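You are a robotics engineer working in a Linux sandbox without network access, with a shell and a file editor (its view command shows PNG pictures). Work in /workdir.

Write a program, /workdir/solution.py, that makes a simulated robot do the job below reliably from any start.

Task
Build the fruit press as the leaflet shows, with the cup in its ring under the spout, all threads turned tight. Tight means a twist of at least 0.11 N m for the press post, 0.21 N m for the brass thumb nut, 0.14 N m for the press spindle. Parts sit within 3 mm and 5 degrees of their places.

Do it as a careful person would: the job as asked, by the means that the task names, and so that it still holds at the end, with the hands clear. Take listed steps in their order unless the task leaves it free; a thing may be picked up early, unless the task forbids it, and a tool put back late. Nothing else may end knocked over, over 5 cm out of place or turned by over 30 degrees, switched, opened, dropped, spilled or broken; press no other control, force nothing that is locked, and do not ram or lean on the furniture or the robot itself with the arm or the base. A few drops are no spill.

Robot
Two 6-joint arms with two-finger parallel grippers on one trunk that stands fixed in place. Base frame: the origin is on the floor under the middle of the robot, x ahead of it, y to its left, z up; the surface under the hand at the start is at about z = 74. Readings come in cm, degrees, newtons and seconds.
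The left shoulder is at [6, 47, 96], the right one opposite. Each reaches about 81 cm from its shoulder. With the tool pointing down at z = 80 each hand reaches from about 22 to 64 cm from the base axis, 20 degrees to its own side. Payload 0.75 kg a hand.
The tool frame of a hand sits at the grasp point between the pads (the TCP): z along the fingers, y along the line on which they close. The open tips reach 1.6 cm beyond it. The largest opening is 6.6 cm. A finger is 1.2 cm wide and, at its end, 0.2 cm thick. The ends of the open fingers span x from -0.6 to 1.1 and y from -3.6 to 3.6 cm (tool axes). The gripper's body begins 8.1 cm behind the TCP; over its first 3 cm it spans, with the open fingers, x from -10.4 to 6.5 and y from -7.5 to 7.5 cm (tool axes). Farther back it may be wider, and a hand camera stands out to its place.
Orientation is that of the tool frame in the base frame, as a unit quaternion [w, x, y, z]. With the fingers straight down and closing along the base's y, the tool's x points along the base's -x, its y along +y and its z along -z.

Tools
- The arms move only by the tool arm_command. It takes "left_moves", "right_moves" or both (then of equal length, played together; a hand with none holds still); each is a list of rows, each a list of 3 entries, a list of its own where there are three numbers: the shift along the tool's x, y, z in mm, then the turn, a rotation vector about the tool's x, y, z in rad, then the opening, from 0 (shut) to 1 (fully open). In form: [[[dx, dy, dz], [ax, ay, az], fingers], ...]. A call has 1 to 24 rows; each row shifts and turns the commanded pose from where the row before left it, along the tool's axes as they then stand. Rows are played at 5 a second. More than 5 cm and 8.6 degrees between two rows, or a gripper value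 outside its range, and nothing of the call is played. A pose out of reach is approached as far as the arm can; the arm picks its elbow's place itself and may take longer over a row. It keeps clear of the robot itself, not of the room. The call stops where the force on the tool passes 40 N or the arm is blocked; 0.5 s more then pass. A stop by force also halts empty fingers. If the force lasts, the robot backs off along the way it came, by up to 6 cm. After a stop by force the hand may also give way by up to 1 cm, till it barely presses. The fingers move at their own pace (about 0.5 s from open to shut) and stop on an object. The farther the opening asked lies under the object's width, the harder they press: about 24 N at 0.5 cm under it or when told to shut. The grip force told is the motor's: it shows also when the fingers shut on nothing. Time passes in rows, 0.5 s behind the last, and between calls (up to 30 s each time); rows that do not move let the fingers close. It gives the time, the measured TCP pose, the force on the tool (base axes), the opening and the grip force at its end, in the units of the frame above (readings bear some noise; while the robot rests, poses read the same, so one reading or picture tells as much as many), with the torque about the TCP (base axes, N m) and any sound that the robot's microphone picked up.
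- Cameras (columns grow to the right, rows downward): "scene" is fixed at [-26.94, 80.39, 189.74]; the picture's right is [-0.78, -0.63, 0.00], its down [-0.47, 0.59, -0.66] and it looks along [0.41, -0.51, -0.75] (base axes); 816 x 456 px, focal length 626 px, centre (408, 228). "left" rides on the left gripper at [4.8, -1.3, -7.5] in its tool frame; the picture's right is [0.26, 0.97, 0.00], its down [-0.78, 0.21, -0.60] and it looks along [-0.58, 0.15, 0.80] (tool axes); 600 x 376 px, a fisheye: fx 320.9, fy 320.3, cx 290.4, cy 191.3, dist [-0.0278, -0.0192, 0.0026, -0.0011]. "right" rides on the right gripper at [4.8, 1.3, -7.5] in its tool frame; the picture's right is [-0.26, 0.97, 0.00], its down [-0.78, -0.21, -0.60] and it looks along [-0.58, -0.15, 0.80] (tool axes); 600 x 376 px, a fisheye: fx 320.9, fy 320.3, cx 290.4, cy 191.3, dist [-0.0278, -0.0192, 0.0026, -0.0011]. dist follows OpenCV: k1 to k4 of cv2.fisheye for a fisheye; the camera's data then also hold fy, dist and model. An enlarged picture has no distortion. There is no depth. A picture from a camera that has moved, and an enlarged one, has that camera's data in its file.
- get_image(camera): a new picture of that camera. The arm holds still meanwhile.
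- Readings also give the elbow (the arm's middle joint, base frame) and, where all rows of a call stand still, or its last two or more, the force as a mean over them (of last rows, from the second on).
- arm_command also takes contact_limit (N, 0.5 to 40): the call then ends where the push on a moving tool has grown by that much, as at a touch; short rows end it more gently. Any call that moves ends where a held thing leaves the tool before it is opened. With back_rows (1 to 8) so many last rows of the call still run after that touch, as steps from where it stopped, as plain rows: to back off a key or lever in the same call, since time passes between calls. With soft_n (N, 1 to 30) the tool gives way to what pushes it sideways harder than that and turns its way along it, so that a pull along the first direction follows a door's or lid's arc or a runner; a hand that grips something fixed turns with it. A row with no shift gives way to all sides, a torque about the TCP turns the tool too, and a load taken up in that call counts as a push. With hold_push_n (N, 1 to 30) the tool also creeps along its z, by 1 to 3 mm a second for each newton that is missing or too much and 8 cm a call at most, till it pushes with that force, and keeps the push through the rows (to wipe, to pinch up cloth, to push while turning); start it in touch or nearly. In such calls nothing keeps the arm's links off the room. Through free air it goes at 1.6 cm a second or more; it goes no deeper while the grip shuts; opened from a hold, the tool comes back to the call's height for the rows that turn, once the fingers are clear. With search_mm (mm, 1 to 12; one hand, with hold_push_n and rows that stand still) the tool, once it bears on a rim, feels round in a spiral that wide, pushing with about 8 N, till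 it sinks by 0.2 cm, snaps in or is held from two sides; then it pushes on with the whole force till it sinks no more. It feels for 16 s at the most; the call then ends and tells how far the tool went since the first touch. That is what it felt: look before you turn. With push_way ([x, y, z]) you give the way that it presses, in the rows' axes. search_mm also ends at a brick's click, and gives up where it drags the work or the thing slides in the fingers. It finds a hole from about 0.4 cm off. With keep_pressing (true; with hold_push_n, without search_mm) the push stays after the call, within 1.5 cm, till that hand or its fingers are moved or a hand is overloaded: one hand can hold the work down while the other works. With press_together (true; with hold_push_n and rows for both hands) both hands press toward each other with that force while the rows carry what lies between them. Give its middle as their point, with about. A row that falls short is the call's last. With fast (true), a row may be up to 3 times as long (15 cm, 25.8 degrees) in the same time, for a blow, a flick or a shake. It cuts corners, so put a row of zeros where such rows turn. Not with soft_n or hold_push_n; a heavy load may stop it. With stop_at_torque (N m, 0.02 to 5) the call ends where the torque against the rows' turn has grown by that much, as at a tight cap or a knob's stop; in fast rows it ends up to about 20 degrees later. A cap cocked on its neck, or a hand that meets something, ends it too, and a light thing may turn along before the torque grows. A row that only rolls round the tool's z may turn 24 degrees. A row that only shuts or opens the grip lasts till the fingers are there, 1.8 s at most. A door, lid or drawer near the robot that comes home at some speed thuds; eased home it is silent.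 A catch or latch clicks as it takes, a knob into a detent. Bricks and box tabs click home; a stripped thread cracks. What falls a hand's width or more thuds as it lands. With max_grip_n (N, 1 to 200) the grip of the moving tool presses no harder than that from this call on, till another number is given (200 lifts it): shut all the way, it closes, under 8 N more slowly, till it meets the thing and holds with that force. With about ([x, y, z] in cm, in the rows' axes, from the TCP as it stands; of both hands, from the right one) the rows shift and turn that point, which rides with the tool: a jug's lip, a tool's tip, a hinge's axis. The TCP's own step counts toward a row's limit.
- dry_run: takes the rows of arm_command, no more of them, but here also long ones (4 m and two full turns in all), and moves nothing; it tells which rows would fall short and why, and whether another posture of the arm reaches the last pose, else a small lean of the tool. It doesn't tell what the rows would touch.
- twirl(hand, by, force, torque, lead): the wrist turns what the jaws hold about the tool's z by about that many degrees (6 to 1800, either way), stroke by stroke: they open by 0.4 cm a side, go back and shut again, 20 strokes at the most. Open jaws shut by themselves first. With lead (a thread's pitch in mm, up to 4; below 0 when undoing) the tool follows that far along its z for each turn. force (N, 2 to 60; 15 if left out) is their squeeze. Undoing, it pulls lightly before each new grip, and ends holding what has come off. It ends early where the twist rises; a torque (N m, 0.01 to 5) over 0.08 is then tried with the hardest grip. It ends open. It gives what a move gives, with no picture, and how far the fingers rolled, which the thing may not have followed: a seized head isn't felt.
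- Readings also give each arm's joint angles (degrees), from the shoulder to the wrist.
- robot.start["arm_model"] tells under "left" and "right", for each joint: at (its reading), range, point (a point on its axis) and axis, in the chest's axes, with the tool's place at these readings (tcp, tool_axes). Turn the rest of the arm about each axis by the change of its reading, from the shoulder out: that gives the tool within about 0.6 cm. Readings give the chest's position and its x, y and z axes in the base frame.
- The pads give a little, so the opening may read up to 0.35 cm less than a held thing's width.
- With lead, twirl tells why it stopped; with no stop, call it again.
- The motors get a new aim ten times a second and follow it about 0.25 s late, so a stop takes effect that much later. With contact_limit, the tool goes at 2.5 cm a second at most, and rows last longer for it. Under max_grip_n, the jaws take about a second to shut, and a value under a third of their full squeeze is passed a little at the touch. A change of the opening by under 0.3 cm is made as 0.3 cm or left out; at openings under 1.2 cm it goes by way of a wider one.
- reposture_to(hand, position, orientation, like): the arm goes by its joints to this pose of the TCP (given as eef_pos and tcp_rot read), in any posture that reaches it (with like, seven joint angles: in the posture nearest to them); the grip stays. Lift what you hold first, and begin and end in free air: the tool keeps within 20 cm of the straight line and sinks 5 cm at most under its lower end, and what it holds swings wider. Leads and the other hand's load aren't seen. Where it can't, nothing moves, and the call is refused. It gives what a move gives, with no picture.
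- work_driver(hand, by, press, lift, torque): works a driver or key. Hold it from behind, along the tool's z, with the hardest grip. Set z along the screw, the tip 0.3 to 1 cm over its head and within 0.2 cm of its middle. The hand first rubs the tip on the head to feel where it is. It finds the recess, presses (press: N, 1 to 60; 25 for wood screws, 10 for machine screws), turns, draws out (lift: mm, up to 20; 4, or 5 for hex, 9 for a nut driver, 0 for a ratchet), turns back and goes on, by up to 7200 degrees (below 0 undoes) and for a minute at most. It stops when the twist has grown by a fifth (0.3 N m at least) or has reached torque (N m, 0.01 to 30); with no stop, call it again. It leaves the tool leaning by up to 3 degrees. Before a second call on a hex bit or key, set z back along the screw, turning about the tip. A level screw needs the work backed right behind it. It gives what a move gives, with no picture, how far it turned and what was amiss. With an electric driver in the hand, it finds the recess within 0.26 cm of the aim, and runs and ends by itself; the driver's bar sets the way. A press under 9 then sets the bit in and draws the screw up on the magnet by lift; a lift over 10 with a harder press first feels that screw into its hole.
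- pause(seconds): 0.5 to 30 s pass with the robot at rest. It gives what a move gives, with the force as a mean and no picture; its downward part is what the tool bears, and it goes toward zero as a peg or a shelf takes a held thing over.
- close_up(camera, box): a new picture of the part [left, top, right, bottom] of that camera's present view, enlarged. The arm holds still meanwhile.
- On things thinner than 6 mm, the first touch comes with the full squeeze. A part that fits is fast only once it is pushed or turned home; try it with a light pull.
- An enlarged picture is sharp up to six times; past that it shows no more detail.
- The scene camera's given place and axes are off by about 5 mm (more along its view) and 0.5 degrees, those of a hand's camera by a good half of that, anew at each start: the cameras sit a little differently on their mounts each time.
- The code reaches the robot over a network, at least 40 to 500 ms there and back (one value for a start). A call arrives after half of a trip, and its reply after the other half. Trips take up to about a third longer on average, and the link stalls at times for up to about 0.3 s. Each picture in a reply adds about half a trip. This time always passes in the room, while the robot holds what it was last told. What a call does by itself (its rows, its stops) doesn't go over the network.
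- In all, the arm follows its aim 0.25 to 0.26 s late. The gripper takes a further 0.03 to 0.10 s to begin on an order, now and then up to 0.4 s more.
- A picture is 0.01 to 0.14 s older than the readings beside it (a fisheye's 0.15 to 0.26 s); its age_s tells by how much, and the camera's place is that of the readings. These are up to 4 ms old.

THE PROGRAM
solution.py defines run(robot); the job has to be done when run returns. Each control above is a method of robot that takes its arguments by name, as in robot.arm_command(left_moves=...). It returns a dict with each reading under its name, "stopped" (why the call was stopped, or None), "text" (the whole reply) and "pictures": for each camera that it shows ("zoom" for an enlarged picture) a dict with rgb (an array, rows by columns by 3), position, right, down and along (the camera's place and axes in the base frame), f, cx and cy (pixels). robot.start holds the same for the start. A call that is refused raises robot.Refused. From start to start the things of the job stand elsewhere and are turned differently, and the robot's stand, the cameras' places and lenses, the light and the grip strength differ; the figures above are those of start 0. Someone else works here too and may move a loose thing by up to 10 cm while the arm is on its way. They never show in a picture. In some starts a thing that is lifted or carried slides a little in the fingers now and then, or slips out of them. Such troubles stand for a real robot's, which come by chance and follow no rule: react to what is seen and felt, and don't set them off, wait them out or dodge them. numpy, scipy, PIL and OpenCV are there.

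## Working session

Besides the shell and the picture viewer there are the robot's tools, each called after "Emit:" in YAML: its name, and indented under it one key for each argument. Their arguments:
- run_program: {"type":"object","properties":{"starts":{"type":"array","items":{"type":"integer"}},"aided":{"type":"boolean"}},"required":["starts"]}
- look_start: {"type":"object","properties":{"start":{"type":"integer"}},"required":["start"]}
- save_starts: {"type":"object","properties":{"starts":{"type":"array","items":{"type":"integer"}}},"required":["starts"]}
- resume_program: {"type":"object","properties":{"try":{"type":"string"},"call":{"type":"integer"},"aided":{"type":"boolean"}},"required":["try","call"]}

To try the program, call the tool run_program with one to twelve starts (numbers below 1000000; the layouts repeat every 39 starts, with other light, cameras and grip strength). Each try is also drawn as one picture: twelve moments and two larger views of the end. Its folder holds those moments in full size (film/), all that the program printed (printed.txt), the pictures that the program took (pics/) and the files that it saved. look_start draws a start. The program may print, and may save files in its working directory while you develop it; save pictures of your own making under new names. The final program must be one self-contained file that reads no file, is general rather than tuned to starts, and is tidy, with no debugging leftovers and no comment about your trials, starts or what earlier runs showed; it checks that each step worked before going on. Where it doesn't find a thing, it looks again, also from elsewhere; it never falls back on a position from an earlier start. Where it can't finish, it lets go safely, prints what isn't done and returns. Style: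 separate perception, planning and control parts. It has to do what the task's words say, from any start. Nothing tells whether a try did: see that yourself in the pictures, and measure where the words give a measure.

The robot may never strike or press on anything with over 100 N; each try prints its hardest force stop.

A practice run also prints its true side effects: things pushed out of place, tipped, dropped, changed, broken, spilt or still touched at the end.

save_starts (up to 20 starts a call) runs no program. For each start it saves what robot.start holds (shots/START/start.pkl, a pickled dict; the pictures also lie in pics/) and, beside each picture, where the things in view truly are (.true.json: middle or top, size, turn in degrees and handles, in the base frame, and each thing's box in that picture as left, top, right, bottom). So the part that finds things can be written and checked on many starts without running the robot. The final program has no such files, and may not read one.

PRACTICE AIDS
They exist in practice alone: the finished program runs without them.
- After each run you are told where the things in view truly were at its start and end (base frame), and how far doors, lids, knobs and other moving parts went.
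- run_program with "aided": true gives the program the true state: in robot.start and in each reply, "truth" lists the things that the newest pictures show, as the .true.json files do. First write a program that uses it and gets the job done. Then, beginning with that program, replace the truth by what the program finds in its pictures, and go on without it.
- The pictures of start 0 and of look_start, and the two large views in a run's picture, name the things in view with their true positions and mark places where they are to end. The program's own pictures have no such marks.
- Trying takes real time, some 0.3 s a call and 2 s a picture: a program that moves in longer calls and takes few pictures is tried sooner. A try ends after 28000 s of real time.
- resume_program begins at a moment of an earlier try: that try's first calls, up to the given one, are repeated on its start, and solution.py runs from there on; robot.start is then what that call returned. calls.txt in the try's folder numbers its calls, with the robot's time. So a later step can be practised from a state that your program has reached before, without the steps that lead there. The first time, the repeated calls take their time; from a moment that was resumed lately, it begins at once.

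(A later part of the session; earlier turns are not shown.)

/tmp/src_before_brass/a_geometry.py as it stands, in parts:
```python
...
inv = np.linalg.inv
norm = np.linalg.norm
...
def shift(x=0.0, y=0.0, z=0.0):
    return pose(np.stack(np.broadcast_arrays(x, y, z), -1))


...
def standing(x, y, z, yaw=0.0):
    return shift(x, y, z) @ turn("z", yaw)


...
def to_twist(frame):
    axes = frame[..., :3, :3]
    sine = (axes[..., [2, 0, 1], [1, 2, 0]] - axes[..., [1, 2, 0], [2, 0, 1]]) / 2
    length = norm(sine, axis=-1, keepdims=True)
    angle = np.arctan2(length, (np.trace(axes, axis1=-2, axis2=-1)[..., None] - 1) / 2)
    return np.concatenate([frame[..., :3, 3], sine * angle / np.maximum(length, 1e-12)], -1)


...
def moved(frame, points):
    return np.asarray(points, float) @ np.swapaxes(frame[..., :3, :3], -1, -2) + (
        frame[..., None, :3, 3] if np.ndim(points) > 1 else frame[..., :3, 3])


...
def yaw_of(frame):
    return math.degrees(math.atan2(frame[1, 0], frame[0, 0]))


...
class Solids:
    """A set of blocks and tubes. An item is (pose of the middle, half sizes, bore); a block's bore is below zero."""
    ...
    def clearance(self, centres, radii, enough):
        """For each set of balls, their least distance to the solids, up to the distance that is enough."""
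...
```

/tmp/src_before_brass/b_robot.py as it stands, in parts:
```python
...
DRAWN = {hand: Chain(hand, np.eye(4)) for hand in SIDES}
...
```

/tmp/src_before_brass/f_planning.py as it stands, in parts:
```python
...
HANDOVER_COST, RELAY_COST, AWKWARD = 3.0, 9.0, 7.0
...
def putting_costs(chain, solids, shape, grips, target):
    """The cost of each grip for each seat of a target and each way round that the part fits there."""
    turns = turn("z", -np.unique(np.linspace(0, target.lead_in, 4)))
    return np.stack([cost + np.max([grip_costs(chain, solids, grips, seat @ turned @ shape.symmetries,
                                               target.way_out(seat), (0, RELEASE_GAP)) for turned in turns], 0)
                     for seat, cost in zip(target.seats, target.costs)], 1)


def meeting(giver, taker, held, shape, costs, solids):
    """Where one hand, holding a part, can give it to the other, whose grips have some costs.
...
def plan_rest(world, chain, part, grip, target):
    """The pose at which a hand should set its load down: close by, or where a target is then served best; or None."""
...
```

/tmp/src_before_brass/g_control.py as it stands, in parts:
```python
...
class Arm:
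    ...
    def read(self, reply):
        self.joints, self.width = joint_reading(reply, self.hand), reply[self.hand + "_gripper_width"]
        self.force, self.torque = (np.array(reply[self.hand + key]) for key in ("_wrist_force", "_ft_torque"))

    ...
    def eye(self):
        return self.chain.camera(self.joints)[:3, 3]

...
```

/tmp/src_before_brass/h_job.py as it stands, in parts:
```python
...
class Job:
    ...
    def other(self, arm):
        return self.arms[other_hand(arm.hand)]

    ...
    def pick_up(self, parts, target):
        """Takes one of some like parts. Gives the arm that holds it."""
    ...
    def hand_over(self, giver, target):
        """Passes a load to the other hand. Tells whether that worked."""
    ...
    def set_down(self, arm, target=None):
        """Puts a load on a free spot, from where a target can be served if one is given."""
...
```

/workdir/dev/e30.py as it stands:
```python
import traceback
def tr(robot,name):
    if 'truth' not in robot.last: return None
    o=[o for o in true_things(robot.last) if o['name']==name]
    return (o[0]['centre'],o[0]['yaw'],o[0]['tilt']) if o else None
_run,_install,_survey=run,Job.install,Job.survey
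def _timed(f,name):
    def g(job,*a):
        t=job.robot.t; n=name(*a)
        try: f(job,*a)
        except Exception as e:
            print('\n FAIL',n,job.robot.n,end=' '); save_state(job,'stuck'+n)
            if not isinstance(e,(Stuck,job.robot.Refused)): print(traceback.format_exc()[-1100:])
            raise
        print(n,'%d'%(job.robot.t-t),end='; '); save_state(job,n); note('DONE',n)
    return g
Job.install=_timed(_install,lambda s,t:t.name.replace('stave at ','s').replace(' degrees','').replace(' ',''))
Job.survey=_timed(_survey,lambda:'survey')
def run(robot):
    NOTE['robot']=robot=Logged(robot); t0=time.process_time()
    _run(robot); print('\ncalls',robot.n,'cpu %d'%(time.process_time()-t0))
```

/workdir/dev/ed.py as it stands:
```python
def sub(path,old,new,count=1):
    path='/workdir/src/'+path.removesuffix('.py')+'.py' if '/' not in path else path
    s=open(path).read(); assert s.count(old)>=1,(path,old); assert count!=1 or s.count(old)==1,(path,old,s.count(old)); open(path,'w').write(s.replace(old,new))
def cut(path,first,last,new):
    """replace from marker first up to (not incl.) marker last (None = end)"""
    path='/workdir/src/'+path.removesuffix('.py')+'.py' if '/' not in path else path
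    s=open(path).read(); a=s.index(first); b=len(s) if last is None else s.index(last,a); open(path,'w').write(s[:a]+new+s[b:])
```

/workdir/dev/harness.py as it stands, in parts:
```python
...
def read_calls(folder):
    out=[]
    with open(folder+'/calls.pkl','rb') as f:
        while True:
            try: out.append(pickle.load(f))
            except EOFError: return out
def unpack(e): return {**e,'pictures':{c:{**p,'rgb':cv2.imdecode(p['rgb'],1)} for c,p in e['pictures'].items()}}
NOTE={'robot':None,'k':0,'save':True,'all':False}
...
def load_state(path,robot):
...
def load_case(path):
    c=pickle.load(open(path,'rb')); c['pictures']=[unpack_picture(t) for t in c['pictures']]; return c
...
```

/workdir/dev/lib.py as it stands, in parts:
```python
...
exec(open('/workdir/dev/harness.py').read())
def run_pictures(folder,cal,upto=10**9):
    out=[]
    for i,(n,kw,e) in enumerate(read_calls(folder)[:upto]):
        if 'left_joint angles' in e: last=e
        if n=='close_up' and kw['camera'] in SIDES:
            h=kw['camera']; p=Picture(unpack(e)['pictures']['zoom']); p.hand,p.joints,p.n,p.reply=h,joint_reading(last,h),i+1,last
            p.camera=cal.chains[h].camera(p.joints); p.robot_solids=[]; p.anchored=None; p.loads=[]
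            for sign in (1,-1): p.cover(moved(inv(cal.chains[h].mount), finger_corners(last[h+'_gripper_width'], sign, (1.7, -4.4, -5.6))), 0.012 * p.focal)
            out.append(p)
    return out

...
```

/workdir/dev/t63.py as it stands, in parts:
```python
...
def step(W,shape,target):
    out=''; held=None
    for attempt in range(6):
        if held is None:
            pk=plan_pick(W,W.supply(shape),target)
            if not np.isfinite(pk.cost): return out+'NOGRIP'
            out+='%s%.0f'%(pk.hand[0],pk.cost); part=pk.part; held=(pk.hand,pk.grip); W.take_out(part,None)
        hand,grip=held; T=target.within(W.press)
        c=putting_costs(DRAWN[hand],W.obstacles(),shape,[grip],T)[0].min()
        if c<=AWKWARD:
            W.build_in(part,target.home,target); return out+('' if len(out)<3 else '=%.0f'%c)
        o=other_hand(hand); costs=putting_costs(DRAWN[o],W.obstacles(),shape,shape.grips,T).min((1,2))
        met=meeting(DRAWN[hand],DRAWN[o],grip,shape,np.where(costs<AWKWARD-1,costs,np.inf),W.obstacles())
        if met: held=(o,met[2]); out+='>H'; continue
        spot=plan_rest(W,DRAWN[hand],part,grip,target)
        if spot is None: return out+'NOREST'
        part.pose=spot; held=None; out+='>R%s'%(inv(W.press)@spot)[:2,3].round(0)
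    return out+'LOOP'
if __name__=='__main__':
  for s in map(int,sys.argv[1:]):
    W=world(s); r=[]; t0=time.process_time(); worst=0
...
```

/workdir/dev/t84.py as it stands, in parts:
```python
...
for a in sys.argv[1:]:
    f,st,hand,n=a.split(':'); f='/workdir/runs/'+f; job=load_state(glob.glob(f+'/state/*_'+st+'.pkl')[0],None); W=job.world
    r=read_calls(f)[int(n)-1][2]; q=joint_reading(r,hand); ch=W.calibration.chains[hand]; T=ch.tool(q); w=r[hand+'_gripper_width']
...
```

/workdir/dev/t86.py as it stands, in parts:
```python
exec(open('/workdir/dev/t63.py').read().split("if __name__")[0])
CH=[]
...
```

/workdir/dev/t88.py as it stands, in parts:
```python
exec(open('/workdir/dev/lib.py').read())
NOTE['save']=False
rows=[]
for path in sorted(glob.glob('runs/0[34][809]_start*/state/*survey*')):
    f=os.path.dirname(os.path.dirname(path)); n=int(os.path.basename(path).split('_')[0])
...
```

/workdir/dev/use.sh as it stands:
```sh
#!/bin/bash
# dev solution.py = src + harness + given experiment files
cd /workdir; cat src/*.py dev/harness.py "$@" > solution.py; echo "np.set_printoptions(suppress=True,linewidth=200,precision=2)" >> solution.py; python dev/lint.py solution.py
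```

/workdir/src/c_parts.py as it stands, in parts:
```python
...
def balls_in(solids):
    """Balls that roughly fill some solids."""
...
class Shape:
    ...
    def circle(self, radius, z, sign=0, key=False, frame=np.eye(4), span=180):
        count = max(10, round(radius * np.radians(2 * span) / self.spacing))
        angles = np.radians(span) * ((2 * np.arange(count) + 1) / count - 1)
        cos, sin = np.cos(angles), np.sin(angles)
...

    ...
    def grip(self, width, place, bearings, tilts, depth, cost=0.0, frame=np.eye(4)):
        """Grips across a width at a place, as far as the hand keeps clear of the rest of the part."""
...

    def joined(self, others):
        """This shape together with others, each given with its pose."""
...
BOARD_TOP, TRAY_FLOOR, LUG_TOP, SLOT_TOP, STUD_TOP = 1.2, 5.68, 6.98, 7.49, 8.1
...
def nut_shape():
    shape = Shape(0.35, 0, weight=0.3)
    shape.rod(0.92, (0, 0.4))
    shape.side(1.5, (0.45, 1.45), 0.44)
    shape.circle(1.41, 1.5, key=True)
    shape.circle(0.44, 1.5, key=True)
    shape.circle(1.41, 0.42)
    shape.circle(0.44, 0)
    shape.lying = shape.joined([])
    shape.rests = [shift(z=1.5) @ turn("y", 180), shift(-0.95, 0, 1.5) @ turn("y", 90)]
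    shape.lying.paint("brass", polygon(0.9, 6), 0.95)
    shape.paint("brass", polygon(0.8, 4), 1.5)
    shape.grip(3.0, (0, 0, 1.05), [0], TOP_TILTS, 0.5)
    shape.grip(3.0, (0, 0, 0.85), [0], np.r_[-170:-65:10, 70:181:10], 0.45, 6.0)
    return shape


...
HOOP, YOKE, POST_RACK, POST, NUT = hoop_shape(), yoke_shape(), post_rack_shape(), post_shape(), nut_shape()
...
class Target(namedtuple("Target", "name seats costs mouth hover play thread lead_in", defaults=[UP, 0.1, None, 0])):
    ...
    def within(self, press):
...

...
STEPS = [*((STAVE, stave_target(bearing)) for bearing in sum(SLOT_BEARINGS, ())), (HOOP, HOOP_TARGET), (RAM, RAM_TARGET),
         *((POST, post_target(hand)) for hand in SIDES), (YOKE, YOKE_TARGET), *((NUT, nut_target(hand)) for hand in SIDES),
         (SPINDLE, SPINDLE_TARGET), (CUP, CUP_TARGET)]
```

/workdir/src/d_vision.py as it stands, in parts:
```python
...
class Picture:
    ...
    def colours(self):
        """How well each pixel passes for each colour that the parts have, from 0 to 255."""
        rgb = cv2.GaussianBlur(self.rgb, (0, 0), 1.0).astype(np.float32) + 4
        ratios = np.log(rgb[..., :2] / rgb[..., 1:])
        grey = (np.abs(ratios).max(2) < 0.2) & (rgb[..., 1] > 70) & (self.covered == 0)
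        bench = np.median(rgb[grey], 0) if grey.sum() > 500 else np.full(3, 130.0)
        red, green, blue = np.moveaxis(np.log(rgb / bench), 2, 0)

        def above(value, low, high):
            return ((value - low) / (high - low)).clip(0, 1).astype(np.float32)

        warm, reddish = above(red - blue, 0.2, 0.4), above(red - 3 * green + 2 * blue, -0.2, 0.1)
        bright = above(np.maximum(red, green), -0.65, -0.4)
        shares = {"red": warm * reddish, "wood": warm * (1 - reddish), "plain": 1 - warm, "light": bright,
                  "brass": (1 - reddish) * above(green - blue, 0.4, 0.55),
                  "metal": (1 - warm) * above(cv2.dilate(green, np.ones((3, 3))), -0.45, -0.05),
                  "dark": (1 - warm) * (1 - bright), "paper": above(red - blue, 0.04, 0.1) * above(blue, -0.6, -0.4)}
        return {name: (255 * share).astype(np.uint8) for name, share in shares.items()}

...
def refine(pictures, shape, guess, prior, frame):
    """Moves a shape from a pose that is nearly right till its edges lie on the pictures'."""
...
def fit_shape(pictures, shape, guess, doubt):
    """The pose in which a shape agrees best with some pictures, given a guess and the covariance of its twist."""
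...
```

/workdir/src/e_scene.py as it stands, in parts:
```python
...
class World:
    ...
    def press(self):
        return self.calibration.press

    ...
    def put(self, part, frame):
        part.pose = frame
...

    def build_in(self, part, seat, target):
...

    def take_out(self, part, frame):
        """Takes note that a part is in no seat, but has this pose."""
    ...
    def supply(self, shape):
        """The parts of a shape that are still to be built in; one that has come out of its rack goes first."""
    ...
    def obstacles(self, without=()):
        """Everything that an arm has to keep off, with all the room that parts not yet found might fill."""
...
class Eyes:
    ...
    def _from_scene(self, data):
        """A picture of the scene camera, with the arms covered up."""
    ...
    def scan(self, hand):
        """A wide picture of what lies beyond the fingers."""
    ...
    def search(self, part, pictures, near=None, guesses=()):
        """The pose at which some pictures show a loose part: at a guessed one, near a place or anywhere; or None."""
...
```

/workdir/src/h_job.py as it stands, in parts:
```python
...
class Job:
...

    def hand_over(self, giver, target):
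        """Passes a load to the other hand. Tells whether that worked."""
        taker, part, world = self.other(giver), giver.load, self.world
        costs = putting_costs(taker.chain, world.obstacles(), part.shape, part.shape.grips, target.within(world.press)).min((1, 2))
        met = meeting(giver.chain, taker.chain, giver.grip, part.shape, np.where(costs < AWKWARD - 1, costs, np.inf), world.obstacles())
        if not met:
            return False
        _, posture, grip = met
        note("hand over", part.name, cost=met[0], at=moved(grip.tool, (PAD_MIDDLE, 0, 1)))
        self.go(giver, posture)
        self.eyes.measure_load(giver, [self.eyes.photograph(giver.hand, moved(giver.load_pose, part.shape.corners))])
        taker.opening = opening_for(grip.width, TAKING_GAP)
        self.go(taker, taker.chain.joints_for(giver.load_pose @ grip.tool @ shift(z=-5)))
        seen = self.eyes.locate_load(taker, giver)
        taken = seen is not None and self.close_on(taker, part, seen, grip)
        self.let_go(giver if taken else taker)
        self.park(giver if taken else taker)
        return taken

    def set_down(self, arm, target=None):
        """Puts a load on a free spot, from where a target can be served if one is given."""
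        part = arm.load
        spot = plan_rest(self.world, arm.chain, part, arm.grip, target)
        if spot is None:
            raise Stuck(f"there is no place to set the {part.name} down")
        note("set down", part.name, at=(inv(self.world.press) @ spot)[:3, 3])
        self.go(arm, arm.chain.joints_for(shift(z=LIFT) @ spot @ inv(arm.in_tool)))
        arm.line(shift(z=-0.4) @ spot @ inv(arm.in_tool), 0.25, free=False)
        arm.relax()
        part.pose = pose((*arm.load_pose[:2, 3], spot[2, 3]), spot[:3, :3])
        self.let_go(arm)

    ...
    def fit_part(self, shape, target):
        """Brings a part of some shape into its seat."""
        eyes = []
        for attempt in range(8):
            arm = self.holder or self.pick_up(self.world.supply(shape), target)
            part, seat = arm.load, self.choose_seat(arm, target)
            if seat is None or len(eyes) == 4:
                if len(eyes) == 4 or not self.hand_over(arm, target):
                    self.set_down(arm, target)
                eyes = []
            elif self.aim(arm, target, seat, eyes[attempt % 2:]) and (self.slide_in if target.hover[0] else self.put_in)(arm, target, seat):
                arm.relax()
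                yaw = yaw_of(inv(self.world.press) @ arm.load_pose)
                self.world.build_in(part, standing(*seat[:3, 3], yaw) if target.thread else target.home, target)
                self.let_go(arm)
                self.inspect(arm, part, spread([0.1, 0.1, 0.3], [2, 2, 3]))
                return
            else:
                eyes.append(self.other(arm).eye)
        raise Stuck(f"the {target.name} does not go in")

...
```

View /tmp/m.png

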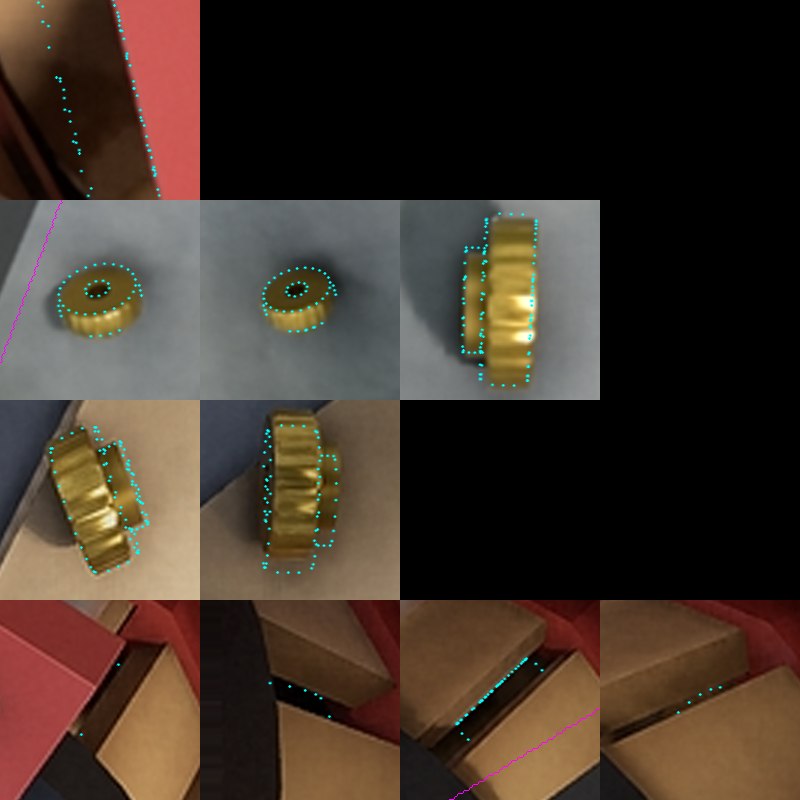

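```bash
cd /workdir; export OMP_NUM_THREADS=1 OPENBLAS_NUM_THREADS=1; cat > /tmp/e1.py <<'EOF'
exec(open('/workdir/dev/ed.py').read())
sub('d_vision','''"brass": (1 - reddish) * above(green - blue, 0.4, 0.55),''','''"brass": warm * above(2 * green - red - blue, 0.17, 0.35),''')
cut('h_job','    def hand_over(self, giver, target):','        _, posture, grip = met','''    def hand_over(self, giver, costs):
        """Passes a load to the other hand, whose grips have some costs. Tells whether that worked."""
        taker, part, world = self.other(giver), giver.load, self.world
        met = meeting(giver.chain, taker.chain, giver.grip, part.shape, np.where(costs < AWKWARD - 1, costs, np.inf), world.obstacles())
        if not met:
            return False
''')
sub('h_job','''        spot = plan_rest(self.world, arm.chain, part, arm.grip, target)
        if spot is None:
''','''        spot = plan_rest(self.world, arm.chain, part, arm.grip, target)
        if spot is None and self.hand_over(arm, np.array([grip.cost for grip in part.shape.grips])):
            arm = self.holder
            spot = plan_rest(self.world, arm.chain, part, arm.grip, target)
        if spot is None:
''')
sub('h_job','''            if seat is None or len(eyes) == 4:
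                if len(eyes) == 4 or not self.hand_over(arm, target):
                    self.set_down(arm, target)
                eyes = []
''','''            if seat is None or len(eyes) == 4:
                costs = putting_costs(self.other(arm).chain, world.obstacles(), shape, shape.grips, target.within(world.press))
                if len(eyes) == 4 or not self.hand_over(arm, costs.min((1, 2))):
                    self.set_down(arm, target)
                eyes = []
''')
sub('h_job','''        eyes = []
        for attempt in range(8):
            arm = self.holder or self.pick_up(self.world.supply(shape), target)
''','''        world, eyes = self.world, []
        for attempt in range(8):
            arm = self.holder or self.pick_up(world.supply(shape), target)
''')
sub('h_job','''                yaw = yaw_of(inv(self.world.press) @ arm.load_pose)
                self.world.build_in(''','''                yaw = yaw_of(inv(world.press) @ arm.load_pose)
                world.build_in(''')
EOF
python /tmp/e1.py; python dev/t89.py
cat > dev/t90.py <<'EOF'
exec(open('/workdir/dev/t63.py').read().split("if __name__")[0])
# dropped nut in each rest at random spots: can it be brought home?
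rng=np.random.default_rng(int(sys.argv[1]))
for s in map(int,sys.argv[1:]):
  for k,rest in enumerate([np.eye(4)]+NUT.rests):
    r=[]
    for trial in range(4):
        W=world(s); j=-4+trial%2
        for shape,t in STEPS[:j]: W.build_in(W.supply(shape)[0],t.home,t)
        part=W.supply(NUT)[0]; W.take_out(part,None); S=Solids(W.obstacles()); balls=balls_in(NUT.solids)
        while True:
            x,y=rng.uniform([-18,-40],[18,40]); z=BOARD_TOP if -15.9<x<9.9 and abs(y)<13.4 else 0
            F=W.press@standing(x,y,z,rng.uniform(0,360))@rest
            if S.clearance(moved(shift(z=.5)@F,balls[:,:3])[None],balls[:,3],1)[0]>0.2: break
        part.pose=F; r.append('(%.0f,%.0f)%s'%(x,y,step(W,NUT,STEPS[j][1])))
    print(s,['up','down','edge'][k],*r,flush=True)
EOF
python - <<'EOF'
s=open('/workdir/dev/t63.py').read()
s=s.replace("""        if spot is None: return out+'NOREST'
""","""        if spot is None:
            costs=np.array([g.cost for g in shape.grips]); met=meeting(DRAWN[hand],DRAWN[o],grip,shape,np.where(costs<AWKWARD-1,costs,np.inf),W.obstacles())
            if met: spot=plan_rest(W,DRAWN[o],part,met[2],target); out+='>h'
        if spot is None: return out+'NOREST'
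""")
open('/workdir/dev/t63.py','w').write(s)
EOF
(timeout 400 python dev/t90.py 0 17 > /tmp/a.txt 2>&1 &) ; timeout 400 python dev/t90.py 5 22; sleep 3; cat /tmp/a.txt
```

```text
040_start10 14 [64.9, 51.9, 75.5]
    supports=[0.06 0.07 0.11]    at=[47.92 35.08 79.49] yaw=-62.78 lean=91.49  2.0s None
    supports=[0.49 0.39 0.69]    at=[65.26 53.04 75.3 ] yaw=67.57 lean=90.65  10.4s [65.13 52.32 75.3 ]
   pick left 1.2 tilt in part 65 hand 27 0.3s
040_start6 15 [40.0, -22.0, 78.3]
    supports=[0.8  0.33 0.62]    at=[ 39.26 -23.14  77.77] yaw=-101.17 lean=93.56  1.9s [ 39.58 -22.49  77.73]
    supports=[0.4  0.41 0.69]    at=[ 39.41 -23.    77.86] yaw=-31.24 lean=90.17  12.4s [ 39.73 -22.35  77.86]
   pick right 4.3 tilt in part 60 hand 30 0.4s
5 up (11,25)l0 (-3,-36)r0 (18,12)l3 (-2,38)l1
5 down (12,-9)NOGRIP (6,-35)r10>H=1 (-8,30)l10>H=2 (14,30)l11>H=1
5 edge (7,-40)r1 (-2,-24)r32>H=2 (11,-15)r12>H=1 (7,-4)NOGRIP
22 up (-17,35)l0 (12,-11)NOGRIP (-4,35)l0 (-9,19)l9>R[-18.   4.]r0=0
22 down (5,-31)r10>H=1 (5,-10)NOGRIP (-11,-9)r11>H=1 (-4,17)l10>H=1
22 edge (16,39)l28NOREST (11,-28)r1 (13,-8)r17>R[-18.   4.]l0=0 (-1,37)l9>R[-18.  -4.]r0=0
0 up (5,-18)r6 (-17,25)l0 (4,18)l0 (13,-37)r0
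0 down (-12,29)l11>H=3 (-7,-6)r12>H=1 (4,-9)r24>H=1 (17,15)l10>H=0
0 edge (7,-9)r19>H=1 (8,2)NOGRIP (-1,31)l2 (3,-13)r11>H=1
17 up (14,-22)NOGRIP (-15,27)l1 (-9,30)l0 (11,-22)r2
17 down (3,-16)r12>H=1 (-11,35)l10>H=1 (-14,10)l16>h>R[-18. -12.]l0=0 (-3,10)l23>H=2
```

```bash
cd /workdir; export OMP_NUM_THREADS=1 OPENBLAS_NUM_THREADS=1; ls runs/*/cases/*survey* | cut -d/ -f2 | cut -c1-3 | uniq -c; cat > dev/t91.py <<'EOF'
exec(open('/workdir/dev/lib.py').read())
NOTE['save']=False
OLD=NUT.joined([]); n=len(NUT.edges)-(max(10,round(1.41*2*np.pi/.35))+10); OLD.edges=NUT.edges[:n]
R=[]
for path in sorted(glob.glob('runs/040*/cases/*nut*')):
    c=load_case(path); doubts=c['args'][0]; row=[]
    for shape in (OLD,NUT):
        fit=None
        for doubt in doubts:
            if fit is None or fit.support<.75:
                w=fit_shape(c['pictures'],shape,c['guess'],doubt); fit=w if fit is None or (w.support>fit.support+.05 and w.seen>.7*fit.seen) else fit
        row.append(fit)
    d=to_twist(inv(row[0].pose)@row[1].pose); R.append([ 'held' in path,row[0].support,row[1].support,*d[:3],57*norm(d[3:5])])
R=np.array(R)
for h in (1,0):
    X=R[R[:,0]==h]; print(len(X),'support',np.percentile(X[:,1],[0,10,50]),np.percentile(X[:,2],[0,10,50]),'mean d',X[:,3:].mean(0).round(3),'max',np.abs(X[:,3:]).max(0))
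EOF
python dev/t91.py &
cat > dev/t44.py <<'EOF'
exec(open('/workdir/dev/lib.py').read())
NOTE['save']=False
# survey detection on recorded surveys (state after survey + its pictures)
for path in sorted(sum((glob.glob('/workdir/runs/'+a+'/state/*survey*') for a in sys.argv[1:]),[])):
    f=os.path.dirname(os.path.dirname(path)); n=int(os.path.basename(path).split('_')[0]); job=load_state(path,None); W=job.world
    log=read_calls(f); pics=[]; last=None; scene=0
    for i,(name,kw,e) in enumerate(log[:n]):
        if 'left_joint angles' in e: last=e
        if name=='close_up':
            h=kw['camera']; scene+=h=='scene'
            if not scene or (h=='scene' and scene==1): continue
            for a in job.arms.values(): a.read(last)
            class R:
                def close_up(s,**k): return unpack(e)
            job.eyes.robot=R()
            if h=='scene': p=job.eyes._from_scene(unpack(e)['pictures']['zoom']); p.anchored=inv(job.eyes.press_in_scene)@p.stated
            else: p=job.eyes.scan(h)
            pics.append(p)
    was={p.name:p.pose for p in W.loose}; W.surveyed=False; sup={}; t=time.process_time(); out=[]
    def note(*w,**k):
        if w[0]=='search': sup[w[1]]=k['supports'].max()
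    for p in W.loose: W.put(p,None)
    for p in W.loose:
        W.put(p,job.eyes.search(p,pics)); q=was[p.name]
        s='%.2f'%sup[p.name]
        if (p.pose is None)!=(q is None): s+='(%s %s)'%(p.name,'NONE' if p.pose is None else 'new')
        elif q is not None and norm((p.pose-q)[:3,3])>.4: s+='(%s moved %.1f)'%(p.name,norm((p.pose-q)[:3,3]))
        out.append(s)
    print(f[-11:],len(pics),'%.0fs'%(time.process_time()-t),*out,flush=True)
EOF
timeout 500 python dev/t44.py '040_*'; wait
```

```text
     12 034
     10 035
     12 036
21 support [0.58 0.65 0.75] [0.51 0.6  0.66] mean d [ 0.   -0.    0.    0.02] max [0.   0.   0.   0.07]
58 support [0.18 0.69 0.86] [0.13 0.64 0.79] mean d [-0.   -0.01  0.12  0.32] max [0.31 0.31 2.13 8.43]
040_start10 11 29s 0.70 0.69 0.67 0.70 0.71 0.58 0.92 0.57
040_start13 11 28s 0.65 0.57 0.74 0.75 0.83 0.59 0.78 0.47
040_start15 11 26s 0.77 0.55 0.69 0.76 0.77 0.53 0.44(leaflet moved 0.4) 0.61
040_start18 11 27s 0.70 0.69 0.71 0.79 0.75 0.71 0.63 0.58
040_start27 11 24s 0.70 0.72 0.68 0.72 0.82 0.60 0.83 0.54
040_start30 11 29s 0.69 0.66 0.66 0.76 0.86 0.63 0.47(leaflet moved 0.6) 0.44
040_start31 11 30s 0.73 0.51 0.71 0.75 0.77 0.58 0.72 0.48
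040_start32 11 26s 0.72 0.57 0.71 0.77 0.77 0.67 0.58 0.46
040_start37 11 28s 0.72 0.71 0.69 0.76 0.79 0.56 0.79 0.58(spindle moved 0.5)
040_start38 26 56s 0.74 0.67 0.73 0.79 0.85 0.64 0.60(leaflet moved 0.9) 0.51
/040_start6 11 27s 0.72 0.71 0.72 0.77 0.77 0.55 0.67 0.50
/040_start9 11 26s 0.64 0.67 0.66 0.68 0.82 0.54 0.86 0.47
```

```bash
cd /workdir; export OMP_NUM_THREADS=1 OPENBLAS_NUM_THREADS=1; cat > dev/t91.py <<'EOF'
exec(open('/workdir/dev/lib.py').read())
NOTE['save']=False
n=len(NUT.edges)-(max(10,round(1.41*2*np.pi/.35))+10)
def variant(r,z):
    s=NUT.joined([]); s.edges=NUT.edges[:n]
    if r: s.circle(r,z); s.circle(.44,0)
    return s
C=[(('held' in p),load_case(p)) for p in sorted(glob.glob('runs/040*/cases/*nut*'))]; C=[(h,c) for h,c in C if c['out'] is not None]
for r,z in ((0,0),(1.41,.42),(1.45,.4),(1.5,.45),(1.45,.35),(1.5,.4),(1.4,.35),(1.5,.5)):
    s=variant(r,z); R=[]
    for h,c in C:
        f=refine(c['pictures'],s,c['guess'],inv(c['args'][0][0]),c['out']); R.append([h,f.support,*to_twist(inv(c['out'])@f.pose)[:3]])
    R=np.array(R); print(r,z,*[(np.percentile(R[R[:,0]==h,1],[0,10,50]),R[R[:,0]==h,4].mean().round(3),np.abs(R[R[:,0]==h,2:]).max().round(2)) for h in (1,0)])
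EOF
python dev/t91.py | sed 's/np.float64//g; s/array//g'
```

```text
0 0 (([0.58, 0.66, 0.75]), (-0.0), (0.0)) (([0.61, 0.74, 0.86]), (0.0), (0.02))
1.41 0.42 (([0.51, 0.6 , 0.66]), (0.0), (0.01)) (([0.5 , 0.67, 0.8 ]), (0.0), (0.0))
1.45 0.4 (([0.48, 0.55, 0.62]), (-0.0), (0.02)) (([0.51, 0.65, 0.74]), (0.0), (0.02))
1.5 0.45 (([0.47, 0.52, 0.62]), (-0.0), (0.02)) (([0.47, 0.62, 0.69]), (0.0), (0.01))
1.45 0.35 (([0.48, 0.55, 0.62]), (-0.0), (0.01)) (([0.51, 0.64, 0.72]), (-0.0), (0.02))
1.5 0.4 (([0.46, 0.54, 0.62]), (-0.001), (0.02)) (([0.51, 0.61, 0.7 ]), (0.0), (0.02))
1.4 0.35 (([0.49, 0.6 , 0.63]), (-0.0), (0.0)) (([0.5 , 0.66, 0.76]), (0.0), (0.01))
1.5 0.5 (([0.49, 0.52, 0.65]), (0.001), (0.05)) (([0.49, 0.62, 0.7 ]), (0.0), (0.02))
```

```bash
cd /workdir; export OMP_NUM_THREADS=1 OPENBLAS_NUM_THREADS=1; sed -i 's/    shape.circle(1.41, 0.42)/    shape.circle(1.41, 0.475)/' src/c_parts.py; sed -i 's/^for r,z in .*/for r,z in ((0,0),(1.41,.475)):/' dev/t91.py; python dev/t91.py | sed 's/np.float64//g; s/array//g'; python dev/t89.py; cat dev/drop_layouts.txt; grep -n "def run" -B3 -A8 dev/e31.py | tail -12
```

```text
0 0 (([0.58, 0.66, 0.75]), (-0.0), (0.0)) (([0.61, 0.74, 0.86]), (0.0), (0.02))
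1.41 0.475 (([0.58, 0.66, 0.75]), (-0.0), (0.0)) (([0.61, 0.74, 0.86]), (0.0), (0.02))
040_start10 14 [64.9, 51.9, 75.5]
    supports=[0.06 0.07 0.1 ]    at=[50.47 16.49 83.08] yaw=-121.99 lean=79.6  2.0s None
    supports=[0.45 0.42 0.73]    at=[65.24 53.04 75.3 ] yaw=65.91 lean=90.93  10.2s [65.12 52.33 75.29]
   pick left 1.2 tilt in part 65 hand 28 0.2s
040_start6 15 [40.0, -22.0, 78.3]
    supports=[0.8  0.35 0.66]    at=[ 39.34 -23.1   78.05] yaw=6.49 lean=89.57  1.8s [ 39.68 -22.46  78.05]
    supports=[0.4  0.43 0.73]    at=[ 39.4  -23.03  77.94] yaw=-14.33 lean=89.66  12.2s [ 39.72 -22.38  77.94]
   pick right 3.9 tilt in part 60 hand 34 0.4s
[0,1,2,3,8,10,13,20,23,26,29,33]
45-                    W.parts.remove(part)
46-    job.persist(job.stand_clear,attempts=2)
47-_full=run
48:def run(robot):
49-    if 'truth' in robot.start and layout_of(robot.start) in DROP_LAYOUTS:
50-        NOTE['robot']=robot=Logged(robot); drop_run(robot); print('\ncalls',robot.n)
51-    else: _full(robot)
```

```bash
cd /workdir; dev/use.sh dev/e30.py
```

```text
(no output)
```

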